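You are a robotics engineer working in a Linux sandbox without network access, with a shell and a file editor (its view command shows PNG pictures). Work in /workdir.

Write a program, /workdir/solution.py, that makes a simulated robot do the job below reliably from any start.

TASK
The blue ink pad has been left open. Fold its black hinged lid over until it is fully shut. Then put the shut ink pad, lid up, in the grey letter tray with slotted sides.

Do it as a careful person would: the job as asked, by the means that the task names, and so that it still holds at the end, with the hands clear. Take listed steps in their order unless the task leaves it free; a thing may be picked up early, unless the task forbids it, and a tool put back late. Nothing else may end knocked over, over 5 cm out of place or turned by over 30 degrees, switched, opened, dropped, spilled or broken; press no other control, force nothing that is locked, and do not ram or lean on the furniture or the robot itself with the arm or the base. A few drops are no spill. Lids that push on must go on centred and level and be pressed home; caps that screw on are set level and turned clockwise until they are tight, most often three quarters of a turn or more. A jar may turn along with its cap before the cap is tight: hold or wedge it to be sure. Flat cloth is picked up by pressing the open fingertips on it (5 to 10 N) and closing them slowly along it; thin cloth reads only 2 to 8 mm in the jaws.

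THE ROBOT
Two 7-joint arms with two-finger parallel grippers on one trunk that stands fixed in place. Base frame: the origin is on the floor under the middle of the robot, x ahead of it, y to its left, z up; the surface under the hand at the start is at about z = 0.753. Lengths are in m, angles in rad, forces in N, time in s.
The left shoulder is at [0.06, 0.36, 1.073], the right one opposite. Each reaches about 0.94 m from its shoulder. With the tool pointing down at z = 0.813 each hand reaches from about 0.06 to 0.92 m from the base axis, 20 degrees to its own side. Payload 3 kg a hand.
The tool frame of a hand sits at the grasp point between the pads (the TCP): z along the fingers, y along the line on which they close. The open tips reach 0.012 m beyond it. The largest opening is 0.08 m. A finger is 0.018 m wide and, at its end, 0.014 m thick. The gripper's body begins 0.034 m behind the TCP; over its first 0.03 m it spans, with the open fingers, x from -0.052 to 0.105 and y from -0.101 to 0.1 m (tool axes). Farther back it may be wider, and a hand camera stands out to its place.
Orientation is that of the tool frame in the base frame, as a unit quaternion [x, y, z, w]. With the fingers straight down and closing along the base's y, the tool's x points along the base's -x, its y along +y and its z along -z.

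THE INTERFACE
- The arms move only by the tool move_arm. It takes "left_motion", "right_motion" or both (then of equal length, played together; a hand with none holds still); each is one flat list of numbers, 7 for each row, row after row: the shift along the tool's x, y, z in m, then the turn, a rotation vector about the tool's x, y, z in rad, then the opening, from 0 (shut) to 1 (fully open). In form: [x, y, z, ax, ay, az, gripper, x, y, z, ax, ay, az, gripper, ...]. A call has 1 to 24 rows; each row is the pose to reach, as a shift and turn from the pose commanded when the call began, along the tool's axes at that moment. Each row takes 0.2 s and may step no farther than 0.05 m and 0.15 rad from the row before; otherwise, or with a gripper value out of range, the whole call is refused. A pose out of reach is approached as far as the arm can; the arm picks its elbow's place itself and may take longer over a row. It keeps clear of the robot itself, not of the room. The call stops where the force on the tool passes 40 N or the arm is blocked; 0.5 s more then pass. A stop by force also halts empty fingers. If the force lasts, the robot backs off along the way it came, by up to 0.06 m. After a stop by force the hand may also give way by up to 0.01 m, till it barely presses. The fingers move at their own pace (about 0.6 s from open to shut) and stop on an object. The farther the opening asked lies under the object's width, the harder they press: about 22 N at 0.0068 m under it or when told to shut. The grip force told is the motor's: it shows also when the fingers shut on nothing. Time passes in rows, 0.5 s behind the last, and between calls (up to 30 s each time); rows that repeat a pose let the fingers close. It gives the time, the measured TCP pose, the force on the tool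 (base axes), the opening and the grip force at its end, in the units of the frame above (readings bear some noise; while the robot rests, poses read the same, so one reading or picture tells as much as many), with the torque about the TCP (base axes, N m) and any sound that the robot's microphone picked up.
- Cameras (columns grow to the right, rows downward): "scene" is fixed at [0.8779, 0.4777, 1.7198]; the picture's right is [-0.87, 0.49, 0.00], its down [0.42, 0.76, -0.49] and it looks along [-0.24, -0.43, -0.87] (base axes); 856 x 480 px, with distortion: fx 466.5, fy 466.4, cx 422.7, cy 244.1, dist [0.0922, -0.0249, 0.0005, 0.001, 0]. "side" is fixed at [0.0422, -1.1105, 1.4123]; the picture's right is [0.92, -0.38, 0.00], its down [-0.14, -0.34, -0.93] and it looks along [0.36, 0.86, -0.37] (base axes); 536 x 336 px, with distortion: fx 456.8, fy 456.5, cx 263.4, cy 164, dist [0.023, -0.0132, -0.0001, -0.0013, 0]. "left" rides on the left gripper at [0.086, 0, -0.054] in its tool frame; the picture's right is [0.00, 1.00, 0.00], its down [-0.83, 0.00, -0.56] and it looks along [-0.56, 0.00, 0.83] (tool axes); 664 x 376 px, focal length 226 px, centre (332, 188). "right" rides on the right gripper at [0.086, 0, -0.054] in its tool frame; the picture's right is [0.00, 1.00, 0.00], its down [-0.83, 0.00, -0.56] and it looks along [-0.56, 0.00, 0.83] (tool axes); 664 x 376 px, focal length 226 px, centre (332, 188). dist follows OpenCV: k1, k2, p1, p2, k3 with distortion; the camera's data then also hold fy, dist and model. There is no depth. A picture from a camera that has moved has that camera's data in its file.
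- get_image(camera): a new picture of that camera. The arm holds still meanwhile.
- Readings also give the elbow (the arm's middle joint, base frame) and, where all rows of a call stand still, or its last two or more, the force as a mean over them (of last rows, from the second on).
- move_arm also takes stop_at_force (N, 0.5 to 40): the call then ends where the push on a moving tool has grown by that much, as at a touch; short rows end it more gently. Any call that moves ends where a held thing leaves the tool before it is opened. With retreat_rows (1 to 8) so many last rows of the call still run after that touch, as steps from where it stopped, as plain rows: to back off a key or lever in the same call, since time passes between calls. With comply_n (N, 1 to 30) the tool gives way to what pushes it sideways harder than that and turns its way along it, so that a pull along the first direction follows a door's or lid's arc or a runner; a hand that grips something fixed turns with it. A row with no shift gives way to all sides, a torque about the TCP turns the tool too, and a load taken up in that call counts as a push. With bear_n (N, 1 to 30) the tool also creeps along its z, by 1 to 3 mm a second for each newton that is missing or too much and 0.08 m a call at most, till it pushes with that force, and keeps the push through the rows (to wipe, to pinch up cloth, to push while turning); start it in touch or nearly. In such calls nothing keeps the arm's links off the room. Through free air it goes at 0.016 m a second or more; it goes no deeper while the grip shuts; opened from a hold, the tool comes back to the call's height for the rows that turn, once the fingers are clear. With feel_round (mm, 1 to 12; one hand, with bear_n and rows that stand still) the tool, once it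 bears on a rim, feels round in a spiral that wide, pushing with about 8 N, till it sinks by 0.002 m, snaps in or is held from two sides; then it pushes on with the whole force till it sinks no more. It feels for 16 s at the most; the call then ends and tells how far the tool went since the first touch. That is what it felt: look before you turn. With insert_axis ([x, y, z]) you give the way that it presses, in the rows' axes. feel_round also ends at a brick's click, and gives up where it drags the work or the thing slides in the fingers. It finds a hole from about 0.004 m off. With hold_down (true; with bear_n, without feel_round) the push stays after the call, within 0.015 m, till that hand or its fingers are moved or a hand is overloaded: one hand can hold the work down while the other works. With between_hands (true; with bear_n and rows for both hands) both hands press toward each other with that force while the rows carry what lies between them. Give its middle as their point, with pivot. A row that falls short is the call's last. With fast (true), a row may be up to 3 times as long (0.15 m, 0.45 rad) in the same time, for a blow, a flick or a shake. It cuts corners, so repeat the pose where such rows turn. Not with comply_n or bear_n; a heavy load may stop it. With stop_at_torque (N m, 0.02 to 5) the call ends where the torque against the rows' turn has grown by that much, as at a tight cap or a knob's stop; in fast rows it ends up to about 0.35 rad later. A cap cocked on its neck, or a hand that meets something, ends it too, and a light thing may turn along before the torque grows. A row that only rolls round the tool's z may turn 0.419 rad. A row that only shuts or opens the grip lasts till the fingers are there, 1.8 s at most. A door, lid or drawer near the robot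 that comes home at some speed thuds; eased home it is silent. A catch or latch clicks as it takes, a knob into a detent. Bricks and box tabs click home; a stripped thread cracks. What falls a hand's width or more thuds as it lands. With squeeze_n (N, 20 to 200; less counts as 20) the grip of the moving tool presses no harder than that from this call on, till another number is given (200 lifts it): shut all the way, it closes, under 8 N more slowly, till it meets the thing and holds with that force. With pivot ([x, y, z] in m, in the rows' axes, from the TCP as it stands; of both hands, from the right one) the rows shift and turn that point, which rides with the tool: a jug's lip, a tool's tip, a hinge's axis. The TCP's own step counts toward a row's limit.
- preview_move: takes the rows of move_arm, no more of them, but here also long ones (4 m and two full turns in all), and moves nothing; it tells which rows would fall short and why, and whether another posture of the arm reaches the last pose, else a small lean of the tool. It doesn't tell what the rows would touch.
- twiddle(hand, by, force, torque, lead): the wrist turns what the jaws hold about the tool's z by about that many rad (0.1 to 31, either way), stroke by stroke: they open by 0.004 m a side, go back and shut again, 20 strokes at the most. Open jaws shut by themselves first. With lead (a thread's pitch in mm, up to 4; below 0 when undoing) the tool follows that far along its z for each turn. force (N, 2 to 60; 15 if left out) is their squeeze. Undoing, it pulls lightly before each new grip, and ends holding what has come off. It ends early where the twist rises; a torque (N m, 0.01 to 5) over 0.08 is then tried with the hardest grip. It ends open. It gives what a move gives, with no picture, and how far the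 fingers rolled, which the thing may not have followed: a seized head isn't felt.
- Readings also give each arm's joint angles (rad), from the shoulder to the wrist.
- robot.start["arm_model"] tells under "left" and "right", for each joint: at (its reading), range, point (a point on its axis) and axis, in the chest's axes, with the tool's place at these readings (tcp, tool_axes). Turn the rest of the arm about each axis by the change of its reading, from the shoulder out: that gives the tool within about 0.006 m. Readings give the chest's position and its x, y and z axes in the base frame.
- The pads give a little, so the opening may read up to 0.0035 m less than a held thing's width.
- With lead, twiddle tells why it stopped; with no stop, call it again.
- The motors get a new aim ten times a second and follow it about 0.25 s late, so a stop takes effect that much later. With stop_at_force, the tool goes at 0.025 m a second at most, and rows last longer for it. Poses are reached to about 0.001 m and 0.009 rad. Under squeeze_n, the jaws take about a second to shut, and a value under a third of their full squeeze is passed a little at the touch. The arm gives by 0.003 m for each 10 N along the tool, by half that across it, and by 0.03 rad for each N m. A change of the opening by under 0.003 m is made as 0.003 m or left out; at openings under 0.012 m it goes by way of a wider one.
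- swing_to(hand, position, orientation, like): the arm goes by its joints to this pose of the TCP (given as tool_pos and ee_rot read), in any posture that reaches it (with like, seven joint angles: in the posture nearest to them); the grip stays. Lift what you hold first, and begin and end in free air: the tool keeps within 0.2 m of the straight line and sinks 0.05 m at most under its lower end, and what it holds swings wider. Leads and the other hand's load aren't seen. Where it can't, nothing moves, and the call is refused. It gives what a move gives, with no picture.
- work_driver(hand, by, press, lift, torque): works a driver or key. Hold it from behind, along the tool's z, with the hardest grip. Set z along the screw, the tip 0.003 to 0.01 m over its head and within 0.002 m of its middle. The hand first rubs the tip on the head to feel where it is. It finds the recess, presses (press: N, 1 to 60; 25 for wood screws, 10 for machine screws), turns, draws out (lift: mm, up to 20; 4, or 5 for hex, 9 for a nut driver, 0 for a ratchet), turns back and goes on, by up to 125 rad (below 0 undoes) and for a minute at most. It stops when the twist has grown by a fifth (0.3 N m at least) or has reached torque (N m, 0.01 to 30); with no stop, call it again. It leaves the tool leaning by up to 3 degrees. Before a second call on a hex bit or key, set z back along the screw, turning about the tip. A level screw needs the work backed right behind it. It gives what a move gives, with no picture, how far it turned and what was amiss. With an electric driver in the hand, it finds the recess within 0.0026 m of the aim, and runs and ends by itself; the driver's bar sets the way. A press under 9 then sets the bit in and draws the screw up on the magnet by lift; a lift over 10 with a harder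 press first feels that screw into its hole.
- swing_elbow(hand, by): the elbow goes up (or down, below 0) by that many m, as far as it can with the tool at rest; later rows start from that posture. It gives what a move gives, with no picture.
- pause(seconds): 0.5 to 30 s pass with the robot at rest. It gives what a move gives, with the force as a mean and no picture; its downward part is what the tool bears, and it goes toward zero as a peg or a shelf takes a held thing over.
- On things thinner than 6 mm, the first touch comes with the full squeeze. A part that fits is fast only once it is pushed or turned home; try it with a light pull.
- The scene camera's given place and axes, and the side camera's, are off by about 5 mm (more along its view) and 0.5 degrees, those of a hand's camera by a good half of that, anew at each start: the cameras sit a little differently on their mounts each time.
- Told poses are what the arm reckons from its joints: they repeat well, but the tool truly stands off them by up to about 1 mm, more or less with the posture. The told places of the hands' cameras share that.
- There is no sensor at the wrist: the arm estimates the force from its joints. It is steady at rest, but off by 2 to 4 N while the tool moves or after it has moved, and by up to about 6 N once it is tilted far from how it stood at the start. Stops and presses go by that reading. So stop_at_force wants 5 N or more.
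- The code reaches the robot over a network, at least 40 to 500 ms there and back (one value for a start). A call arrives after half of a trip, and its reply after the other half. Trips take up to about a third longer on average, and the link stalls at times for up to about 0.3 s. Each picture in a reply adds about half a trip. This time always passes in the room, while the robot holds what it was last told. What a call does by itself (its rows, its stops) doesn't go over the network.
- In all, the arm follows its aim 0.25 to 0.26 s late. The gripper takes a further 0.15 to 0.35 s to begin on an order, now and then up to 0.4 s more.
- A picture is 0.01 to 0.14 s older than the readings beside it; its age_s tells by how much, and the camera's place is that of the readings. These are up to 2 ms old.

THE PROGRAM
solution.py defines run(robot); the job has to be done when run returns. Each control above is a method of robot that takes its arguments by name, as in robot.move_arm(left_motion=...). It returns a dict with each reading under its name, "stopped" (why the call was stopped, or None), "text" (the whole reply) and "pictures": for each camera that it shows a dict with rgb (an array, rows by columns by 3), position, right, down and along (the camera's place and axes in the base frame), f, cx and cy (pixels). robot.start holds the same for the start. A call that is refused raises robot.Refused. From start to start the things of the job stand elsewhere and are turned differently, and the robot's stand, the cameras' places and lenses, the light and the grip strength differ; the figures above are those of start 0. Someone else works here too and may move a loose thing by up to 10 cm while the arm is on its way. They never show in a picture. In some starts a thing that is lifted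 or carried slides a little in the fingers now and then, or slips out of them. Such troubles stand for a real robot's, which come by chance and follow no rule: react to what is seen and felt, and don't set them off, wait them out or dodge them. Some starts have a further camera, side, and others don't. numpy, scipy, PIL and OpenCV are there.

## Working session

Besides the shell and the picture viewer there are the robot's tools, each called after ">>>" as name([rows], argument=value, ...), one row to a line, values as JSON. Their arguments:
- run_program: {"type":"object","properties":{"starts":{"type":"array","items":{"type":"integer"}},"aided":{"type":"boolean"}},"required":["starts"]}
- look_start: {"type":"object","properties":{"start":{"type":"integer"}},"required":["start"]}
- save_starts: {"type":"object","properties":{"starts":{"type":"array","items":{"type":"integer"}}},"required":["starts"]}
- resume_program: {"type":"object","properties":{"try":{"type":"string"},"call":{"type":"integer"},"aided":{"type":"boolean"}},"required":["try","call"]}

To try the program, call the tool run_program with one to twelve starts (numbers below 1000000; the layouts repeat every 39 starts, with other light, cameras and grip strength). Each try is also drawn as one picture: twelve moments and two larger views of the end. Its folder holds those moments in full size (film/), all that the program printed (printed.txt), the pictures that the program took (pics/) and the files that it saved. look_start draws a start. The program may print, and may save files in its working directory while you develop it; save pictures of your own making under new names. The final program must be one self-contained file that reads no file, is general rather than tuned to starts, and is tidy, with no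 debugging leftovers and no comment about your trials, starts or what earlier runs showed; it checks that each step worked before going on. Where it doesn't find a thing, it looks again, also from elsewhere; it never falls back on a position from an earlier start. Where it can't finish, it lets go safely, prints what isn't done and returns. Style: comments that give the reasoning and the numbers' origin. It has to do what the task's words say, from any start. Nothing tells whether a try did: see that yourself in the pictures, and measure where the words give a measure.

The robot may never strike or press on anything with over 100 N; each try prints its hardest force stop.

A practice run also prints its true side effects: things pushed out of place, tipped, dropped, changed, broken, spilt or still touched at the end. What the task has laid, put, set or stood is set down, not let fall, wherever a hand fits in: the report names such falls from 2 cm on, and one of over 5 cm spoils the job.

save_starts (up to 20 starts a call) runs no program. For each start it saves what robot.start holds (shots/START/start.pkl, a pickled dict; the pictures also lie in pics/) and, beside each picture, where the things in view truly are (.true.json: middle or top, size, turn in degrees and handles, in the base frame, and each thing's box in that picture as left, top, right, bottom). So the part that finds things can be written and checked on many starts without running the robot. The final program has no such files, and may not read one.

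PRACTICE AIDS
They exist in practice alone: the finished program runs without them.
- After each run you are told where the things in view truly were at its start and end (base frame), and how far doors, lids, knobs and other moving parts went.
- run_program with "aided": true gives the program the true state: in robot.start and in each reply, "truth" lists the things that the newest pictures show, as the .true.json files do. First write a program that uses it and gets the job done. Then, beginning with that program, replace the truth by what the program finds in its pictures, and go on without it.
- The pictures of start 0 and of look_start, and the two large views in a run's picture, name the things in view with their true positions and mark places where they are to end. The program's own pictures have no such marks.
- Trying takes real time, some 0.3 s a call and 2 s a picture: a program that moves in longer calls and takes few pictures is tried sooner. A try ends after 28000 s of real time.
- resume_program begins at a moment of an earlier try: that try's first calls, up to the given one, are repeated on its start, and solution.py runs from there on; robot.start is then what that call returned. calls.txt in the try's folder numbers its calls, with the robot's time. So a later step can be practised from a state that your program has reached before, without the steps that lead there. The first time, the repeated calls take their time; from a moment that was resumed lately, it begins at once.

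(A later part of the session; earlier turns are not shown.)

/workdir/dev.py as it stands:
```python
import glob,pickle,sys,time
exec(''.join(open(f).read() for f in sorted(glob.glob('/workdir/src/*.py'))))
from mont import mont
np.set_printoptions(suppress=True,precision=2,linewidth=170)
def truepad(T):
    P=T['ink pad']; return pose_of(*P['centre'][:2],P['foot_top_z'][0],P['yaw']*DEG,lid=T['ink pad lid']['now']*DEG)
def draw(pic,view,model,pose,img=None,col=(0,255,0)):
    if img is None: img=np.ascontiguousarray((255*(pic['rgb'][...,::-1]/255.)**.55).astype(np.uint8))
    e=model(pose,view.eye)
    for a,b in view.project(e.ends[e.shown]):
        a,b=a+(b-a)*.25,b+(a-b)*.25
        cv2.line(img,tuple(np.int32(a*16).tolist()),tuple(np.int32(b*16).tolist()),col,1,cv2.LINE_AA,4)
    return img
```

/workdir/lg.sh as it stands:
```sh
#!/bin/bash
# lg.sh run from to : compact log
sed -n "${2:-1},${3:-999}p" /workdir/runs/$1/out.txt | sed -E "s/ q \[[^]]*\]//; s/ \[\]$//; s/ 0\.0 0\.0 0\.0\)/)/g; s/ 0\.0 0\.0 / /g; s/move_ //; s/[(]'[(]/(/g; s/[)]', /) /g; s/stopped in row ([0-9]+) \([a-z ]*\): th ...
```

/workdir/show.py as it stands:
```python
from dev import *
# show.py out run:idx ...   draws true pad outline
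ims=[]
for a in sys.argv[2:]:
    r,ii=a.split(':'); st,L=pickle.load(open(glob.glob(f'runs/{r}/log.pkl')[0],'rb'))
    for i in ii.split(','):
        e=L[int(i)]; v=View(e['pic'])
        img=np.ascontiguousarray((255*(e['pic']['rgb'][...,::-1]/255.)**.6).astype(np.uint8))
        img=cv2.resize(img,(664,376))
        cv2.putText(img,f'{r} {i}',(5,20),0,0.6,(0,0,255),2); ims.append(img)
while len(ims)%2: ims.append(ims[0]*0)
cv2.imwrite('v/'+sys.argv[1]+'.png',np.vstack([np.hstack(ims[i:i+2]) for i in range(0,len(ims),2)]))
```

>>> run_program(starts=[86,133,81,93,103,97], aided=true)

```text
start 86: the program ran to its end; ended at 435 s after 228 calls; force stops 5, the hardest at 65 N; side effects: ink pad tipped; picture: runs/024_start86/film.png
truly, at the start (base frame, m): ink pad lid middle [0.46, -0.113, 0.796], turned to 125.2 degrees (shut 0.0, open 178.0); ink pad middle [0.417, -0.16, 0.766], turned -42.0 degrees; letter tray top [0.896, 0.094, 0.763], turned -171.0 degrees; rubber stamp middle [0.579, 0.047, 0.798], turned -94.0 degrees; loose order slip middle [0.693, 0.164, 0.76], its own corners [[0.65, 0.211, 0.759], [0.662, 0.107, 0.759], [0.735, 0.116, 0.759], [0.723, 0.22, 0.759]], 100% lying open; pen middle [0.615, -0.311, 0.764], turned -99.0 degrees; paper scrap middle [0.59, -0.415, 0.762], turned -174.0 degrees; pencil middle [0.655, -0.317, 0.763], turned -90.0 degrees; eraser middle [0.725, -0.366, 0.765], turned -154.0 degrees; slip pad middle [0.708, -0.041, 0.763], turned -79.0 degrees; loose job slip middle [0.607, -0.081, 0.76], its own corners [[0.566, -0.031, 0.759], [0.573, -0.136, 0.759], [0.647, -0.131, 0.759], [0.64, -0.026, 0.759]], 100% lying open; white tub middle [0.727, -0.526, 0.809], turned -170.0 degrees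; letter tray middle [0.896, 0.094, 0.792], turned -171.0 degrees; paper scrap middle [0.809, -0.392, 0.761], turned -134.0 degrees
truly, at the end (base frame, m): ink pad lid middle [0.826, 0.092, 0.818], turned to 0.0 degrees (shut 0.0, open 178.0); ink pad middle [0.817, 0.095, 0.818], turned 134.0 degrees; letter tray top [0.896, 0.094, 0.763], turned -171.0 degrees; rubber stamp middle [0.579, 0.047, 0.798], turned -94.0 degrees; loose job slip middle [0.607, -0.081, 0.76], its own corners [[0.566, -0.031, 0.759], [0.573, -0.136, 0.759], [0.647, -0.131, 0.759], [0.64, -0.026, 0.759]], 100% lying open
truly, parts that move: ink pad lid turns from 0 (shut) to 178 (open) degrees: 125.2 at the start, -0 to 125.2 on the way, 0 at the end; punch lever turns from 0 (shut) to 17 (open) degrees: -0 at the start, -0 to -0 on the way, -0 at the end; punch pins slides from 0 (shut) to 9 (open) mm: -0 at the start, -0 to -0 on the way, -0 at the end; top drawer unit drawer slides from 0 (shut) to 455 (open) mm: 0 at the start, 0 to 0 on the way, 0 at the end
Looking again: the ink pad slipped out of the fingers.
Looking again: the ink pad slipped out of the fingers.
Looking again: it found no way there; nothing moved.
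Looking again: it found no way there; nothing moved.
Looking again: the left hand did not get where it was sent.
Looking again: the left hand did not get where it was sent.
Looking again: the left hand did not get where it was sent.
Looking again: the left hand did not get where it was sent.
Looking again: it found no way there; nothing moved.
Looking again: the left hand did not get where it was sent.
Looking again: it found no way there; nothing moved.
Looking again: the ink pad is not where it was.
Looking again: the ink pad is not where it was.
Looking again: it found no way there; nothing moved.
Looking again: it found no way there; nothing moved.
Looking again: the ink pad is not where it was.
Looking again: the jaws did not close on the ink pad.
Looking again: it found no way there; nothing moved.
Looking again: it found no way there; nothing moved.
Looking again: it found no way there; nothing moved.
Looking again: the ink pad is not where it was.
Not done: the ink pad is not set down in the tray; too many steps went wrong.

start 133: the program ran to its end; ended at 117 s after 51 calls; force stops 0; side effects: none; picture: runs/024_start133/film.png
truly, at the start (base frame, m): ink pad lid middle [0.425, -0.403, 0.783], turned to 125.2 degrees (shut 0.0, open 178.0); ink pad middle [0.414, -0.34, 0.754], turned -170.0 degrees; letter tray top [0.901, -0.068, 0.751], turned 176.0 degrees; rubber stamp middle [0.581, -0.046, 0.786], turned -107.0 degrees; paper scrap middle [0.492, -0.498, 0.75], turned 173.0 degrees; loose job slip middle [0.581, -0.176, 0.747], its own corners [[0.552, -0.119, 0.747], [0.536, -0.223, 0.747], [0.609, -0.234, 0.747], [0.625, -0.13, 0.747]], 100% lying open; pen middle [0.539, -0.403, 0.752], turned -112.0 degrees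; pencil middle [0.577, -0.418, 0.751], turned -103.0 degrees; slip pad middle [0.689, -0.159, 0.751], turned -92.0 degrees; white tub middle [0.602, -0.637, 0.797], turned 177.0 degrees; eraser middle [0.635, -0.48, 0.753], turned -167.0 degrees
truly, at the end (base frame, m): ink pad lid middle [0.887, -0.108, 0.767], turned to -0.0 degrees (shut 0.0, open 178.0); ink pad middle [0.887, -0.108, 0.758], turned -4.0 degrees; letter tray top [0.901, -0.068, 0.751], turned 176.0 degrees; letter tray middle [0.901, -0.068, 0.779], turned 176.0 degrees; slip pad middle [0.689, -0.159, 0.751], turned -92.0 degrees; loose order slip middle [0.718, 0.044, 0.747], its own corners [[0.686, 0.1, 0.747], [0.676, -0.005, 0.747], [0.749, -0.012, 0.747], [0.76, 0.092, 0.747]], 100% lying open; punch lever middle [0.866, -0.322, 0.802], turned to -0.0 degrees (shut 0.0, open 17.0); rubber stamp middle [0.581, -0.046, 0.786], turned -107.0 degrees; hole punch middle [0.868, -0.322, 0.767], turned -95.0 degrees; loose job slip middle [0.581, -0.176, 0.747], its own corners [[0.552, -0.119, 0.747], [0.536, -0.223, 0.747], [0.609, -0.234, 0.747], [0.625, -0.13, 0.747]], 100% lying open; glue stick middle [0.958, -0.433, 0.795], turned 173.0 degrees; marker pen middle [0.797, -0.474, 0.756], turned -172.0 degrees; pencil middle [0.577, -0.418, 0.751], turned -103.0 degrees; pen middle [0.539, -0.403, 0.752], turned -112.0 degrees; eraser middle [0.635, -0.48, 0.753], turned -167.0 degrees; pen pot middle [0.913, -0.513, 0.796], turned 173.0 degrees
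truly, parts that move: ink pad lid turns from 0 (shut) to 178 (open) degrees: 125.2 at the start, -0 to 125.2 on the way, -0 at the end; punch lever turns from 0 (shut) to 17 (open) degrees: -0 at the start, -0 to -0 on the way, -0 at the end; punch pins slides from 0 (shut) to 9 (open) mm: -0 at the start, -0 to -0 on the way, -0 at the end
Looking again: the ink pad slipped out of the fingers.
Looking again: the ink pad slipped out of the fingers.
Done: the ink pad is shut and set down in the letter tray.

start 81: the program ran to its end; ended at 203 s after 79 calls; force stops 0; side effects: none; picture: runs/024_start81/film.png
truly, at the start (base frame, m): ink pad lid middle [0.409, -0.166, 0.784], turned to 125.2 degrees (shut 0.0, open 178.0); ink pad middle [0.387, -0.106, 0.754], turned -160.0 degrees; letter tray top [0.934, 0.12, 0.751], turned 176.0 degrees; paper scrap middle [0.528, -0.311, 0.75], turned 173.0 degrees; pen middle [0.574, -0.216, 0.753], turned -112.0 degrees; pencil middle [0.612, -0.23, 0.751], turned -103.0 degrees; rubber stamp middle [0.615, 0.142, 0.786], turned -107.0 degrees; eraser middle [0.671, -0.292, 0.753], turned -167.0 degrees; white tub middle [0.637, -0.45, 0.798], turned 177.0 degrees; loose order slip middle [0.751, 0.232, 0.748], its own corners [[0.719, 0.288, 0.748], [0.709, 0.183, 0.748], [0.783, 0.176, 0.748], [0.793, 0.281, 0.748]], 100% lying open; loose job slip middle [0.615, 0.011, 0.748], its own corners [[0.586, 0.068, 0.748], [0.57, -0.035, 0.748], [0.644, -0.046, 0.748], [0.659, 0.057, 0.748]], 100% lying open; slip pad middle [0.723, 0.029, 0.751], turned -92.0 degrees; paper scrap middle [0.746, -0.336, 0.749], turned -147.0 degrees; hand brush middle [0.657, -0.591, 0.765], turned 173.0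 degrees; paper scrap middle [0.473, -0.622, 0.749], turned 172.0 degrees; letter tray middle [0.934, 0.12, 0.78], turned 176.0 degrees
truly, at the end (base frame, m): ink pad lid middle [0.92, 0.181, 0.768], turned to -0.0 degrees (shut 0.0, open 178.0); ink pad middle [0.92, 0.181, 0.758], turned 176.0 degrees; letter tray top [0.941, 0.119, 0.751], turned 176.0 degrees; loose order slip middle [0.745, 0.233, 0.748], its own corners [[0.721, 0.292, 0.748], [0.698, 0.19, 0.748], [0.77, 0.174, 0.748], [0.793, 0.276, 0.748]], 100% lying open; letter tray middle [0.941, 0.119, 0.78], turned 176.0 degrees; slip pad middle [0.723, 0.029, 0.751], turned -92.0 degrees; rubber stamp middle [0.615, 0.142, 0.786], turned -107.0 degrees; loose job slip middle [0.615, 0.011, 0.748], its own corners [[0.586, 0.068, 0.748], [0.57, -0.035, 0.748], [0.644, -0.046, 0.748], [0.659, 0.057, 0.748]], 100% lying open; punch lever middle [0.901, -0.133, 0.803], turned to -0.0 degrees (shut 0.0, open 17.0); hole punch middle [0.902, -0.133, 0.767], turned -95.0 degrees; box lid middle [0.849, 0.608, 0.827], turned -97.0 degrees
truly, parts that move: ink pad lid turns from 0 (shut) to 178 (open) degrees: 125.2 at the start, -0 to 125.2 on the way, -0 at the end; punch lever turns from 0 (shut) to 17 (open) degrees: -0 at the start, -0 to -0 on the way, -0 at the end; punch pins slides from 0 (shut) to 9 (open) mm: -0 at the start, -0 to -0 on the way, -0 at the end
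Looking again: the ink pad is not where it was.
Looking again: the ink pad slipped out of the fingers.
Looking again: the ink pad slipped out of the fingers.
Done: the ink pad is shut and set down in the letter tray.

start 93: the program ran to its end; ended at 121 s after 53 calls; force stops 0; side effects: none; picture: runs/024_start93/film.png
truly, at the start (base frame, m): ink pad lid middle [0.661, -0.151, 0.779], turned to 125.2 degrees (shut 0.0, open 178.0); ink pad middle [0.6, -0.171, 0.75], turned -72.0 degrees; letter tray top [0.937, 0.307, 0.747], turned -137.0 degrees; rubber stamp middle [0.703, 0.088, 0.782], turned -60.0 degrees; loose order slip middle [0.73, 0.249, 0.743], its own corners [[0.668, 0.264, 0.743], [0.737, 0.185, 0.743], [0.793, 0.234, 0.743], [0.723, 0.313, 0.743]], 100% lying open; loose job slip middle [0.799, -0.002, 0.743], its own corners [[0.737, 0.017, 0.743], [0.803, -0.066, 0.743], [0.861, -0.02, 0.743], [0.795, 0.063, 0.743]], 100% lying open; slip pad middle [0.86, 0.09, 0.747], turned -45.0 degrees
truly, at the end (base frame, m): ink pad lid middle [0.902, 0.329, 0.763], turned to -0.0 degrees (shut 0.0, open 178.0); ink pad middle [0.902, 0.329, 0.754], turned -136.0 degrees; letter tray top [0.937, 0.306, 0.747], turned -136.0 degrees; letter tray middle [0.937, 0.306, 0.775], turned -136.0 degrees; loose order slip middle [0.731, 0.248, 0.743], its own corners [[0.668, 0.263, 0.743], [0.737, 0.184, 0.743], [0.793, 0.233, 0.743], [0.724, 0.312, 0.743]], 100% lying open; slip pad middle [0.86, 0.09, 0.747], turned -45.0 degrees; rubber stamp middle [0.703, 0.088, 0.782], turned -60.0 degrees; loose job slip middle [0.799, -0.002, 0.743], its own corners [[0.737, 0.017, 0.743], [0.803, -0.066, 0.743], [0.861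, -0.02, 0.743], [0.795, 0.063, 0.743]], 100% lying open; punch lever middle [1.1, 0.109, 0.798], turned to -0.0 degrees (shut 0.0, open 17.0); hole punch middle [1.101, 0.11, 0.763], turned -48.0 degrees; box lid middle [0.523, 0.577, 0.823], turned -50.0 degrees; glue stick middle [1.243, 0.101, 0.791], turned -140.0 degrees
truly, parts that move: ink pad lid turns from 0 (shut) to 178 (open) degrees: 125.2 at the start, -0 to 125.2 on the way, -0 at the end; punch lever turns from 0 (shut) to 17 (open) degrees: -0 at the start, -0 to -0 on the way, -0 at the end
Looking again: the ink pad slipped out of the fingers.
Looking again: the ink pad slipped out of the fingers.
Done: the ink pad is shut and set down in the letter tray.

start 103: the program ran to its end; ended at 190 s after 80 calls; force stops 0; side effects: none; picture: runs/024_start103/film.png
truly, at the start (base frame, m): ink pad lid middle [0.369, -0.115, 0.785], turned to 125.2 degrees (shut 0.0, open 178.0); ink pad middle [0.432, -0.107, 0.755], turned 97.0 degrees; letter tray top [0.898, 0.063, 0.752], turned -179.0 degrees; paper scrap middle [0.523, -0.396, 0.751], turned 178.0 degrees; pen middle [0.562, -0.298, 0.753], turned -107.0 degrees; pencil middle [0.602, -0.31, 0.752], turned -98.0 degrees; white tub middle [0.642, -0.527, 0.798], turned -178.0 degrees; eraser middle [0.664, -0.367, 0.754], turned -162.0 degrees; loose order slip middle [0.707, 0.161, 0.749], its own corners [[0.672, 0.215, 0.749], [0.669, 0.11, 0.749], [0.743, 0.108, 0.749], [0.746, 0.213, 0.749]], 100% lying open; rubber stamp middle [0.578, 0.062, 0.787], turned -102.0 degrees; paper scrap middle [0.743, -0.406, 0.75], turned -143.0 degrees; hand brush middle [0.672, -0.666, 0.766], turned 178.0 degrees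; marker pen middle [0.825, -0.349, 0.757], turned -167.0 degrees; slip pad middle [0.694, -0.043, 0.752], turned -87.0 degrees; box lid middle [0.779, 0.543, 0.828], turned -92.0 degrees; loose job slip middle [0.587, -0.069, 0.749], its own corners [[0.555, -0.014, 0.749], [0.546, -0.118, 0.749], [0.62, -0.124, 0.749], [0.628, -0.019, 0.749]], 100% lying open
truly, at the end (base frame, m): ink pad lid middle [0.877, 0.162, 0.769], turned to -0.0 degrees (shut 0.0, open 178.0); ink pad middle [0.877, 0.162, 0.759], turned -180.0 degrees; letter tray top [0.898, 0.063, 0.752], turned -180.0 degrees; loose order slip middle [0.708, 0.161, 0.749], its own corners [[0.672, 0.214, 0.749], [0.671, 0.109, 0.749], [0.745, 0.108, 0.749], [0.746, 0.213, 0.749]], 100% lying open; letter tray middle [0.898, 0.063, 0.781], turned -180.0 degrees; rubber stamp middle [0.578, 0.062, 0.787], turned -102.0 degrees; slip pad middle [0.694, -0.043, 0.752], turned -87.0 degrees; loose job slip middle [0.587, -0.069, 0.749], its own corners [[0.555, -0.014, 0.749], [0.546, -0.118, 0.749], [0.62, -0.124, 0.749], [0.628, -0.019, 0.749]], 100% lying open; punch lever middle [0.883, -0.192, 0.804], turned to -0.0 degrees (shut 0.0, open 17.0); box lid middle [0.779, 0.543, 0.828], turned -92.0 degrees; hole punch middle [0.884, -0.192, 0.768], turned -90.0 degrees; archive box middle [0.779, 0.543, 0.726], turned -92.0 degrees
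truly, parts that move: ink pad lid turns from 0 (shut) to 178 (open) degrees: 125.2 at the start, -0 to 125.2 on the way, -0 at the end; punch lever turns from 0 (shut) to 17 (open) degrees: -0 at the start, -0 to -0 on the way, -0 at the end; top drawer unit drawer slides from 0 (shut) to 455 (open) mm: 0 at the start, 0 to 0 on the way, 0 at the end
Looking again: the ink pad slipped out of the fingers.
Looking again: the ink pad slipped out of the fingers.
Done: the ink pad is shut and set down in the letter tray.

start 97: the program ran to its end; ended at 173 s after 71 calls; force stops 0; side effects: none; picture: runs/024_start97/film.png
truly, at the start (base frame, m): ink pad lid middle [0.485, -0.127, 0.789], turned to 125.2 degrees (shut 0.0, open 178.0); ink pad middle [0.459, -0.07, 0.76], turned -155.0 degrees; letter tray top [0.922, 0.13, 0.757], turned 178.0 degrees; paper scrap middle [0.528, -0.314, 0.756], turned 175.0 degrees; pen middle [0.572, -0.217, 0.758], turned -110.0 degrees; pencil middle [0.611, -0.23, 0.757], turned -101.0 degrees; eraser middle [0.671, -0.29, 0.759], turned -165.0 degrees; white tub middle [0.642, -0.449, 0.803], turned 179.0 degrees; rubber stamp middle [0.602, 0.142, 0.792], turned -105.0 degrees; paper scrap middle [0.748, -0.332, 0.754], turned -145.0 degrees; loose job slip middle [0.606, 0.011, 0.754], its own corners [[0.576, 0.068, 0.753], [0.563, -0.037, 0.753], [0.637, -0.045, 0.753], [0.649, 0.059, 0.753]], 100% lying open; marker pen middle [0.832, -0.279, 0.762], turned -170.0 degrees; hand brush middle [0.666, -0.589, 0.771], turned 175.0 degrees; slip pad middle [0.714, 0.032, 0.757], turned -90.0 degrees; loose order slip middle [0.736, 0.236, 0.753], its own corners [[0.702, 0.291, 0.753],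 [0.695, 0.186, 0.753], [0.769, 0.181, 0.753], [0.776, 0.286, 0.753]], 100% lying open; punch lever middle [0.896, -0.125, 0.808], turned to -0.0 degrees (shut 0.0, open 17.0)
truly, at the end (base frame, m): ink pad lid middle [0.943, 0.15, 0.773], turned to -0.0 degrees (shut 0.0, open 178.0); ink pad middle [0.943, 0.15, 0.764], turned -2.0 degrees; letter tray top [0.923, 0.13, 0.757], turned 178.0 degrees; letter tray middle [0.923, 0.13, 0.786], turned 178.0 degrees; loose order slip middle [0.736, 0.236, 0.753], its own corners [[0.702, 0.291, 0.753], [0.695, 0.186, 0.753], [0.769, 0.181, 0.753], [0.776, 0.286, 0.753]], 100% lying open; slip pad middle [0.713, 0.032, 0.757], turned -90.0 degrees; rubber stamp middle [0.602, 0.142, 0.792], turned -105.0 degrees; loose job slip middle [0.606, 0.011, 0.754], its own corners [[0.575, 0.068, 0.753], [0.563, -0.037, 0.753], [0.636, -0.045, 0.753], [0.649, 0.059, 0.753]], 100% lying open; punch lever middle [0.896, -0.125, 0.808], turned to -0.0 degrees (shut 0.0, open 17.0); punch pins middle [0.907, -0.125, 0.786], slid to -0.0 (shut 0.0, open 0.009); hole punch middle [0.898, -0.125, 0.773], turned -93.0 degrees; glue stick middle [0.992, -0.233, 0.801], turned 175.0 degrees
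truly, parts that move: ink pad lid turns from 0 (shut) to 178 (open) degrees: 125.2 at the start, -0 to 125.2 on the way, -0 at the end; punch lever turns from 0 (shut) to 17 (open) degrees: -0 at the start, -0 to -0 on the way, -0 at the end; punch pins slides from 0 (shut) to 9 (open) mm: -0 at the start, -0 to -0 on the way, -0 at the end
Looking again: the ink pad slipped out of the fingers.
Looking again: the ink pad slipped out of the fingers.
Looking again: it found no way there; nothing moved.
Done: the ink pad is shut and set down in the letter tray.
```

```bash
cd /workdir && grep -n -E 'stopped|blocked' runs/024_start86/out.txt | grep -v 'changed by as' | sed -E "s/ q \[[^]]*\]//" | cut -c1-220; echo; grep -n -E '^(>>|!!|<<)' runs/024_start86/out.txt | cut -c1-110 | grep -v plan_move| head -30; ./lg.sh 024_start86 55 100
```

```text
199:106 229.2 move_ l [0.5242, 0.4254, 0.8825] F [-0.6, 0.3, 6.2] 0.0798 ['stops so far: 1, the hardest at 40 N', 'stopped in row 3 (left hand): the force on the tool passed its limit a']
210:111 236.8 move_ l [0.5148, 0.4012, 0.8831] F [0.9, 0.2, 3.5] 0.08 ['stops so far: 2, the hardest at 40 N', 'stopped in row 3 (left hand): the force on the tool passed its limit a']
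221:116 243.7 move_ l [0.512, 0.3906, 0.8689] F [-0.8, 0.7, 2.2] 0.08 ['stops so far: 3, the hardest at 65 N', 'stopped in row 3 (left hand): the force on the tool passed its limit a']
232:121 250.8 move_ l [0.508, 0.3855, 0.8632] F [-0.5, 1.8, 1.5] 0.0796 ['stops so far: 4, the hardest at 65 N', 'stopped in row 4 (left hand): the force on the tool passed its limit a']
270:143 299.3 move_ l [0.6963, 0.3193, 0.8829] F [-2.1, 0.4, 3.7] 0.08 ['stops so far: 5, the hardest at 65 N', 'stopped in row 3 (left hand): the force on the tool passed its limit a']

8:>> fold_lid
24:<< plan left tilt 33 ahead 0.00 (0.8893 0.1354 0.7798 8.5 33.0) True
25:>> pick_up
34:>> put_in_tray
36:!! put_in_tray Setback('the ink pad slipped out of the fingers')
46:<< plan left tilt 33 ahead 0.00 (0.8883 0.1352 0.7798 8.5 33.0) True
47:>> pick_up
57:>> put_in_tray
59:!! put_in_tray Setback('the ink pad slipped out of the fingers')
196:<< plan left tilt 33 ahead 0.00 (0.8893 0.1354 0.7798 8.5 33.0) True
197:>> pick_up
200:!! pick_up Setback('the left hand did not get where it was sent')
207:<< plan left tilt 33 ahead 0.00 (0.8893 0.1354 0.7798 8.5 33.0) True
208:>> pick_up
211:!! pick_up Setback('the left hand did not get where it was sent')
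218:<< plan left tilt 33 ahead 0.00 (0.8893 0.1354 0.7798 8.5 33.0) True
219:>> pick_up
222:!! pick_up Setback('the left hand did not get where it was sent')
229:<< plan left tilt 33 ahead 0.00 (0.8893 0.1354 0.7798 8.5 33.0) True
230:>> pick_up
233:!! pick_up Setback('the left hand did not get where it was sent')
266:<< plan left tilt 33 ahead -0.04 (0.8853 0.1348 0.7798 8.5 33.0) True
267:>> pick_up
271:!! pick_up Setback('the left hand did not get where it was sent')
337:<< plan left tilt 33 ahead 0.00 (0.8893 0.1354 0.7798 8.5 33.0) True
338:>> pick_up
343:!! pick_up Setback('the ink pad is not where it was')
350:<< plan left tilt 33 ahead 0.00 (0.8893 0.1354 0.7798 8.5 33.0) True
351:>> pick_up
356:!! pick_up Setback('the ink pad is not where it was')
31 82.4 l [0.7176, 0.0444, 0.7837] F [-1.2, 0.9, 0.9] 0.0726
32 84.2 l [0.7179, 0.0451, 0.8752] F [0.2, 0.3, -0.1] 0.0726
>> put_in_tray
33 85.9 l [0.815, 0.0961, 0.8746] F [0.0, 1.0, 1.3] 0.08
!! put_in_tray Setback('the ink pad slipped out of the fingers')
34 87.1 l [0.8146, 0.096, 0.8963] F [-0.5, 0.1, 0.1] 0.08
35 88.8 l [0.7263, 0.0831, 0.9091] F [-0.2, 0.9, 2.1] 0.08
36 PIC 7 left TRUE [0.817, 0.095] z0.763 y134.0 t90 lid0.0
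   * search_open_pad pad_in_view [('None', 0.0)]
   * search_shut_pad pad_in_view [(0.7178 0.1464 0.7583 7.4) 0.28)]
   * search_leaning_pad pad_in_view [(0.7887 0.1167 0.8017 -46.7 26.9 -37.3 0.0) 0.08)]
37 92.1 l [0.6293, 0.133, 0.9092] F [-0.2, 0.1, 0.7] 0.08
38 PIC 8 left TRUE [0.817, 0.095] z0.763 y134.0 t90 lid0.0
   * search_open_pad pad_in_view [('None', 0.0)]
   * search_shut_pad pad_in_view [(0.7168 0.0757 0.7575 8.4) 0.23)]
   * search_leaning_pad pad_in_view [(0.8023 0.0995 0.7994 -31.6 26.2 -23.6 0.0) 0.14)]
39 PIC 9 left TRUE [0.817, 0.095] z0.763 y134.0 t90 lid0.0
40 PIC 10 scene TRUE [0.817, 0.095] z0.763 y134.0 t90 lid0.0
41 96.4 l [0.6012, 0.1463, 0.9085] F [0.8, -0.4, 1.6] 0.08
42 PIC 11 left TRUE [0.817, 0.095] z0.763 y134.0 t90 lid0.0
   * search_open_pad pad_in_view [('None', 0.0)]
   * search_shut_pad pad_in_view [(0.7152 0.0756 0.7619 7.1) 0.2)]
   * search_leaning_pad pad_in_view [(0.7289 0.0881 0.7862 -80.0 3.1 54.8 0.0) 0.07)]
43 101.5 l [0.5408, -0.184, 0.9073] F [-0.2, 1.0, 1.6] 0.08
44 PIC 12 left TRUE [0.817, 0.095] z0.763 y134.0 t90 lid0.0
   * search_open_pad pad_in_view [('None', 0.0)]
   * search_shut_pad pad_in_view [(0.4758 -0.1481 0.7593 170.6) 0.08)]
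45 103.8 l [0.5845, -0.1811, 0.9099] F [0.2, 1.2, 0.6] 0.08
46 PIC 13 left TRUE [0.817, 0.095] z0.763 y134.0 t90 lid0.0
   * search_open_pad pad_in_view [('None', 0.0)]
   * search_shut_pad pad_in_view [(0.7171 -0.1502 0.7485 100.5) 0.16)]
47 107.3 l [0.3312, -0.2261, 0.9073] F [0.3, 0.4, 1.8] 0.08
48 109.1 l [0.3309, -0.2263, 0.9075] F [-1.5, 0.1, 1.8] 0.08
49 113.5 l [0.726, 0.0838, 0.9084] F [0.0, -0.4, 2.6] 0.08
50 PIC 14 left TRUE [0.817, 0.095] z0.763 y134.0 t90 lid0.0
   * search_open_pad pad_in_view [('None', 0.0)]
   * search_shut_pad pad_in_view [(0.7165 0.1475 0.7564 8.0) 0.19)]
   * search_leaning_pad pad_in_view [(0.7024 0.1621 0.7776 -83.3 0.6 23.1 0.0) 0.0)]
51 PIC 15 left TRUE [0.817, 0.095] z0.763 y134.0 t90 lid0.0
52 PIC 16 scene TRUE [0.817, 0.095] z0.763 y134.0 t90 lid0.0
53 118.4 l [0.6053, 0.1467, 0.9086] F [0.9, -0.9, 1.4] 0.08
54 PIC 17 left TRUE [0.817, 0.095] z0.763 y134.0 t90 lid0.0
   * search_open_pad pad_in_view [('None', 0.0)]
   * search_shut_pad pad_in_view [(0.7204 0.0539 0.7567 9.4) 0.18)]
   * search_leaning_pad pad_in_view [(0.7272 0.0907 0.7898 -80.4 2.8 55.0 0.0) 0.08)]
55 123.2 l [0.7805, -0.1161, 0.9079] F [0.8, -0.7, 0.3] 0.08
```

```bash
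cd /workdir && ./lg.sh 024_start86 188 200; ./lg.sh 024_start86 260 271; grep -B4 '^>> plan_move' runs/024_start86/out.txt | grep -E 'search_shut' | cut -c34-110; grep -E '^(47|48) ' runs/024_start86/out.txt; sed -n 47,50p runs/024_start86/calls.txt | cut -c1-200; P=$(sed -n 188,196p runs/024_start86/out.txt | grep PIC | tail -1 | cut -d' ' -f3); Q=$(sed -n 255,266p runs/024_start86/out.txt | grep PIC | tail -1 | cut -d' ' -f3); R=$(sed -n 325,337p runs/024_start86/out.txt | grep PIC | tail -1 | cut -d' ' -f3); python3 -W ignore show.py a 024_start86:7,$P,$Q,$R
```

```text
   * search_open_pad pad_in_view [('None', 0.0)]
   * search_shut_pad pad_in_view [(0.5717 -0.5733 0.7605 98.2) 0.15)]
102 219.8 r [0.3917, -0.3595, 1.154] F [0.7, 0.5, 0.2] 0.08
103 223.0 l [0.6189, 0.4366, 0.9265] F [0.4, 0.8, -1.1] 0.08
104 PIC 39 left TRUE [0.817, 0.095] z0.763 y134.0 t90 lid0.0
   * search_open_pad pad_in_view [('None', 0.0)]
   * search_shut_pad pad_in_view [(0.5225 0.4257 0.7595 95.4) 0.4)]
>> plan_move
<< plan left tilt 33 ahead 0.00 (0.8893 0.1354 0.7798 8.5 33.0) True
>> pick_up
105 227.9 l [0.5217, 0.4249, 0.8969] F [0.1, 0.8, -0.9] 0.08
106 229.2 l [0.5242, 0.4254, 0.8825] F [-0.6, 0.3, 6.2] 0.0798 ['stops so far: 1, the hardest at 40 N', 'STOP3 force on the tool passed its limit a']
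!! pick_up Setback('the left hand did not get where it was sent')
140 PIC 51 left TRUE [0.817, 0.095] z0.763 y134.0 t90 lid0.0
   * search_open_pad pad_in_view [('None', 0.0)]
   * search_shut_pad pad_in_view [(0.7364 0.3227 0.7616 6.2) 0.35)]
   * fit_tray confirm_tray [(0.8943 0.0924 0.7589 188.6) 0.17)]
   * search_tray confirm_tray [(0.8307 0.1681 0.7531 95.4) 0.1)]
>> plan_move
<< plan left tilt 33 ahead -0.04 (0.8853 0.1348 0.7798 8.5 33.0) True
>> pick_up
141 294.7 l [0.6969, 0.3322, 0.9086] F [1.0, 0.4, -0.6] 0.08 ['stops so far: 4, the hardest at 65 N']
142 298.1 l [0.6962, 0.3188, 0.8962] F [-0.2, 0.1, 1.5] 0.08 ['stops so far: 4, the hardest at 65 N']
143 299.3 l [0.6963, 0.3193, 0.8829] F [-2.1, 0.4, 3.7] 0.08 ['stops so far: 5, the hardest at 65 N', 'STOP3 force on the tool passed its limit a']
!! pick_up Setback('the left hand did not get where it was sent')
[('(0.4127 -0.1692 0.7613 137.7 0.0 0.0 0.0)', 0.53)]
[('(0.7135 0.0444 0.7615 4.9 0.0 0.0 0.0)', 0.62)]
[('(0.5225 0.4257 0.7595 95.4 0.0 0.0 0.0)', 0.4)]
[('(0.5142 0.4012 0.7603 95.6 0.0 0.0 0.0)', 0.33)]
[('(0.5106 0.3901 0.7608 95.5 0.0 0.0 0.0)', 0.36)]
[('(0.5080 0.3858 0.7658 96.1 0.0 0.0 0.0)', 0.39)]
[('(0.7364 0.3227 0.7616 6.2 0.0 0.0 0.0)', 0.35)]
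[('(0.2029 -0.0259 0.7651 91.2 0.0 0.0 0.0)', 0.25)]
[('(0.2054 -0.0603 0.7537 89.0 0.0 0.0 0.0)', 0.4)]
[('(0.2064 -0.0602 0.7556 89.2 0.0 0.0 0.0)', 0.41)]
[('(0.2076 -0.0585 0.7607 88.8 0.0 0.0 0.0)', 0.37)]
[('(0.2079 -0.0128 0.7591 92.1 0.0 0.0 0.0)', 0.39)]
47 107.3 move_ l [0.3312, -0.2261, 0.9073] F [0.3, 0.4, 1.8] 0.08 q [0.78, 0.548, 0.532, 1.859, -1.065, 1.007, -1.056] []
48 109.1 move_ l [0.3309, -0.2263, 0.9075] F [-1.5, 0.1, 1.8] 0.08 q [1.075, 0.49, 0.194, 1.874, -0.908, 0.899, -1.122] []
47 107.3 s move_arm
48 109.1 s move_arm
49 113.5 s move_arm
50 113.8 s get_image
```

View /workdir/v/a.png

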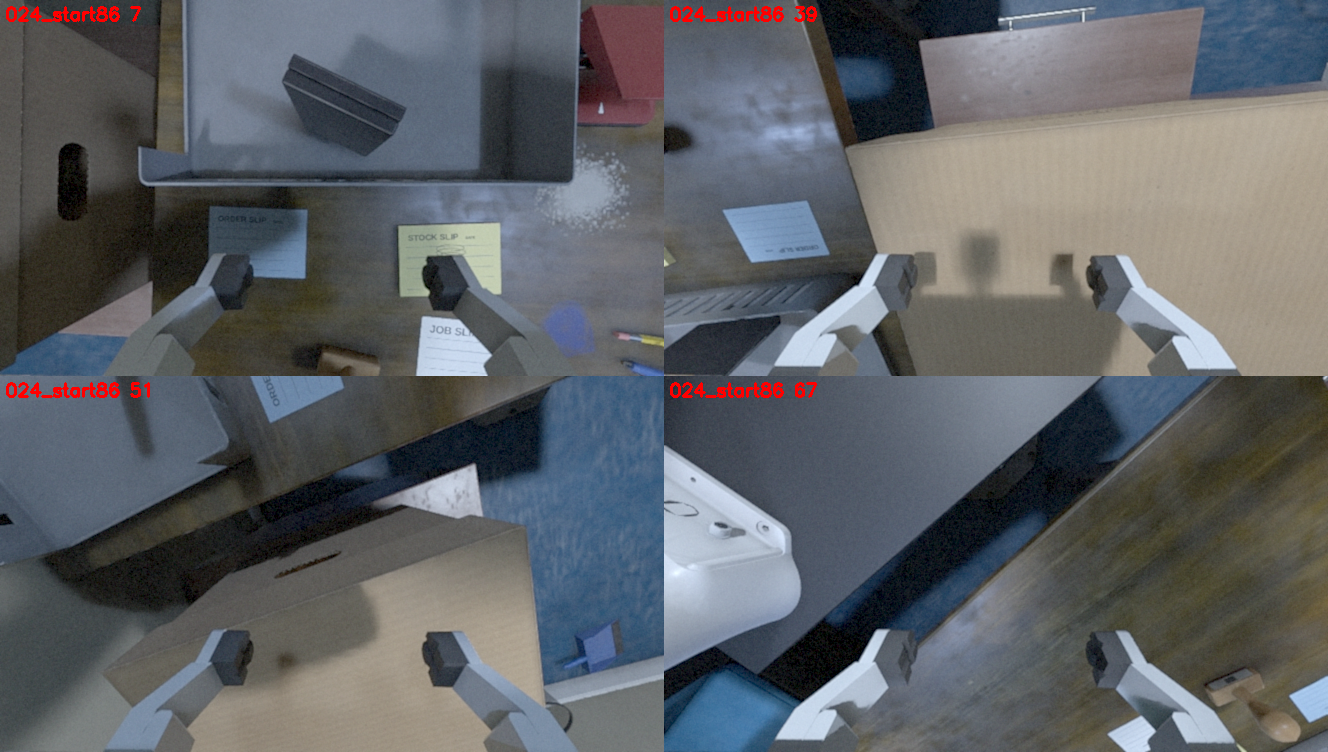

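```bash
cd /workdir && grep -l 'no way there' runs/*/printed.txt; grep -n -B7 -A3 'Refused' runs/024_start97/out.txt | cut -c1-170; python3 - <<'E'
import pickle,numpy as np
S=pickle.load(open('shots/0/start.pkl','rb')); m=S['arm_model']['left']; print(np.round(m['range'],2).tolist())
E
```

```text
runs/020_start100/printed.txt
runs/024_start86/printed.txt
runs/024_start97/printed.txt
[[-2.86, 2.86], [-1.73, 1.73], [-2.86, 2.86], [0.1, 3.04], [-2.86, 2.86], [-0.58, 3.12], [-3.65, 2.08]]
```

```bash
cd /workdir && sed -n 34,75p runs/024_start97/out.txt | grep -v '^   \*' | sed -E 's/ F \[[^]]*\]//' | cut -c1-150
```

```text
21 62.4 move_ l [0.4574, -0.0664, 0.8644] 0.0718 q [0.557, 0.445, 0.386, 2.101, -1.115, 0.831, -0.934] []
>> put_in_tray
22 64.5 move_ l [0.5844, -0.0051, 0.8665] 0.0208 q [0.354, 0.501, 0.283, 2.028, -1.292, 0.518, -1.309] ['heard: thud', 'stopped in row 6 (left hand): 
!! put_in_tray Setback('the ink pad slipped out of the fingers')
23 65.7 move_ l [0.5841, -0.005, 0.891] 0.0799 q [0.337, 0.449, 0.305, 2.047, -1.23, 0.531, -1.368] []
24 67.4 move_ l [0.4954, -0.0162, 0.9049] 0.0799 q [0.396, 0.281, 0.358, 2.25, -1.223, 0.559, -1.236] []
25 PIC 5 left TRUE [0.545, -0.024] z0.753 y-168.0 t0 lid-0.0
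>> plan_move
<< plan left tilt 33 ahead 0.00 (0.9079 0.1893 0.7754 -1.9 33.0) True
>> pick_up
26 70.3 move_ l [0.5458, -0.0248, 0.8912] 0.0799 q [0.394, 0.417, 0.333, 2.086, -1.189, 0.614, -1.258] []
27 72.1 move_ l [0.5447, -0.0241, 0.7971] 0.0799 q [0.463, 0.623, 0.248, 2.007, -1.412, 0.567, -1.035] []
28 PIC 6 left TRUE [0.545, -0.024] z0.753 y-168.0 t0 lid-0.0
29 74.0 move_ l [0.5452, -0.0245, 0.7908] 0.0799 q [0.471, 0.639, 0.241, 1.998, -1.431, 0.572, -1.016] []
30 78.4 move_ l [0.5452, -0.0245, 0.7705] 0.0799 q [0.485, 0.688, 0.225, 1.97, -1.463, 0.571, -0.974] []
31 80.6 move_ l [0.5451, -0.0247, 0.7706] 0.0718 q [0.482, 0.688, 0.229, 1.97, -1.456, 0.569, -0.981] []
32 82.5 move_ l [0.5449, -0.0236, 0.8646] 0.0718 q [0.421, 0.469, 0.302, 2.073, -1.255, 0.599, -1.189] []
>> put_in_tray
33 85.5 move_ l [0.8092, 0.1268, 0.8699] 0.0799 q [-0.002, 0.855, 0.34, 1.522, -1.033, 0.372, -2.122] []
!! put_in_tray Setback('the ink pad slipped out of the fingers')
34 86.8 move_ l [0.8092, 0.1273, 0.89] 0.0799 q [-0.017, 0.817, 0.361, 1.541, -1.009, 0.394, -2.145] []
35 88.6 move_ l [0.7188, 0.1297, 0.9051] 0.0799 q [0.003, 0.557, 0.3, 1.904, -1.138, 0.276, -1.909] []
36 PIC 7 left TRUE [0.779, 0.121] z0.753 y-174.0 t65 lid-0.0
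37 91.6 move_ l [0.6867, 0.1286, 0.9037] 0.0799 q [0.033, 0.487, 0.274, 2.004, -1.204, 0.258, -1.813] []
38 PIC 8 left TRUE [0.779, 0.121] z0.753 y-174.0 t65 lid-0.0
39 PIC 9 left TRUE [0.779, 0.121] z0.753 y-174.0 t65 lid-0.0
40 PIC 10 scene TRUE [0.779, 0.121] z0.753 y-174.0 t65 lid-0.0
41 97.0 move_ l [0.6346, 0.2435, 0.9051] 0.0799 q [-0.07, 0.318, 0.131, 2.244, -1.452, 0.047, -1.693] []
42 PIC 11 left TRUE [0.779, 0.121] z0.753 y-174.0 t65 lid-0.0
43 102.4 move_ l [0.536, -0.1082, 0.9028] 0.0799 q [0.393, 0.52, 0.452, 1.939, -1.225, 0.627, -1.424] []
```

```bash
cd /workdir && sed -n 56,100p runs/024_start97/out.txt | grep -v -E 'search_open|search_shut' | sed -E 's/ F \[[^]]*\]//;s/TRUE.*//' | cut -c1-120; python3 -W ignore show.py a 024_start97:7,8
```

```text
!! put_in_tray Setback('the ink pad slipped out of the fingers')
34 86.8 move_ l [0.8092, 0.1273, 0.89] 0.0799 q [-0.017, 0.817, 0.361, 1.541, -1.009, 0.394, -2.145] []
35 88.6 move_ l [0.7188, 0.1297, 0.9051] 0.0799 q [0.003, 0.557, 0.3, 1.904, -1.138, 0.276, -1.909] []
36 PIC 7 left 
   * search_leaning_pad pad_in_view [('(0.7764 0.1261 0.8092 -154.9 74.0 23.4 0.0)', 0.33)]
37 91.6 move_ l [0.6867, 0.1286, 0.9037] 0.0799 q [0.033, 0.487, 0.274, 2.004, -1.204, 0.258, -1.813] []
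38 PIC 8 left 
   * search_leaning_pad pad_in_view [('(0.7833 0.1208 0.8047 -168.5 69.8 18.9 0.0)', 0.49)]
39 PIC 9 left 
40 PIC 10 scene 
41 97.0 move_ l [0.6346, 0.2435, 0.9051] 0.0799 q [-0.07, 0.318, 0.131, 2.244, -1.452, 0.047, -1.693] []
42 PIC 11 left 
   * search_leaning_pad pad_in_view [('None', 0.0)]
43 102.4 move_ l [0.536, -0.1082, 0.9028] 0.0799 q [0.393, 0.52, 0.452, 1.939, -1.225, 0.627, -1.424] []
44 PIC 12 left 
45 104.9 move_ l [0.5597, -0.0641, 0.9049] 0.0799 q [0.319, 0.475, 0.424, 2.002, -1.244, 0.545, -1.459] []
46 PIC 13 left 
47 107.9 move_ r [0.145, -0.6779, 1.1531] 0.0799 q [-0.703, -0.838, -0.457, 2.512, -0.333, 1.421, 0.34] []
48 110.7 move_ l [0.3064, -0.2082, 0.9038] 0.0799 q [0.705, 0.471, 0.597, 2.018, -1.164, 0.881, -1.091] []
49 112.7 move_ l [0.3065, -0.2081, 0.9038] 0.0799 q [0.977, 0.412, 0.291, 2.032, -1.037, 0.778, -1.145] []
50 117.0 move_ l [0.7182, 0.1299, 0.9056] 0.0799 q [0.194, 0.531, 0.094, 1.929, -0.956, 0.208, -2.019] []
51 PIC 14 left 
   * search_leaning_pad pad_in_view [('(0.7814 0.1208 0.7954 184.5 67.7 0.8 0.0)', 0.62)]
   * fit_tray confirm_tray [('(0.9250 0.1307 0.7534 178.0 0.0 0.0 0.0)', 0.25)]
   * search_tray confirm_tray [('(0.9251 0.1307 0.7535 178.1 0.0 0.0 0.0)', 0.25)]
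>> plan_move
<< plan left tilt -11 ahead -0.04 (0.8959 0.1297 0.7754 -1.9 40.0) True
>> pick_up
52 126.8 move_ l [0.7717, 0.1233, 0.8937] 0.0799 q [0.363, 0.784, -0.058, 1.377, 0.058, 0.902, -0.136] []
53 128.6 move_ l [0.783, 0.1205, 0.892] 0.0799 q [0.478, 0.789, -0.19, 1.421, 0.079, 0.771, 0.365] []
54 PIC 15 left 
   * fit_shut_pad confirm_pad [('(0.7854 0.1223 0.8034 186.0 64.8 2.6 0.0)', 0.61)]
55 130.5 move_ l [0.7883, 0.1239, 0.8936] 0.0799 q [0.466, 0.796, -0.185, 1.405, 0.084, 0.773, 0.351] []
```

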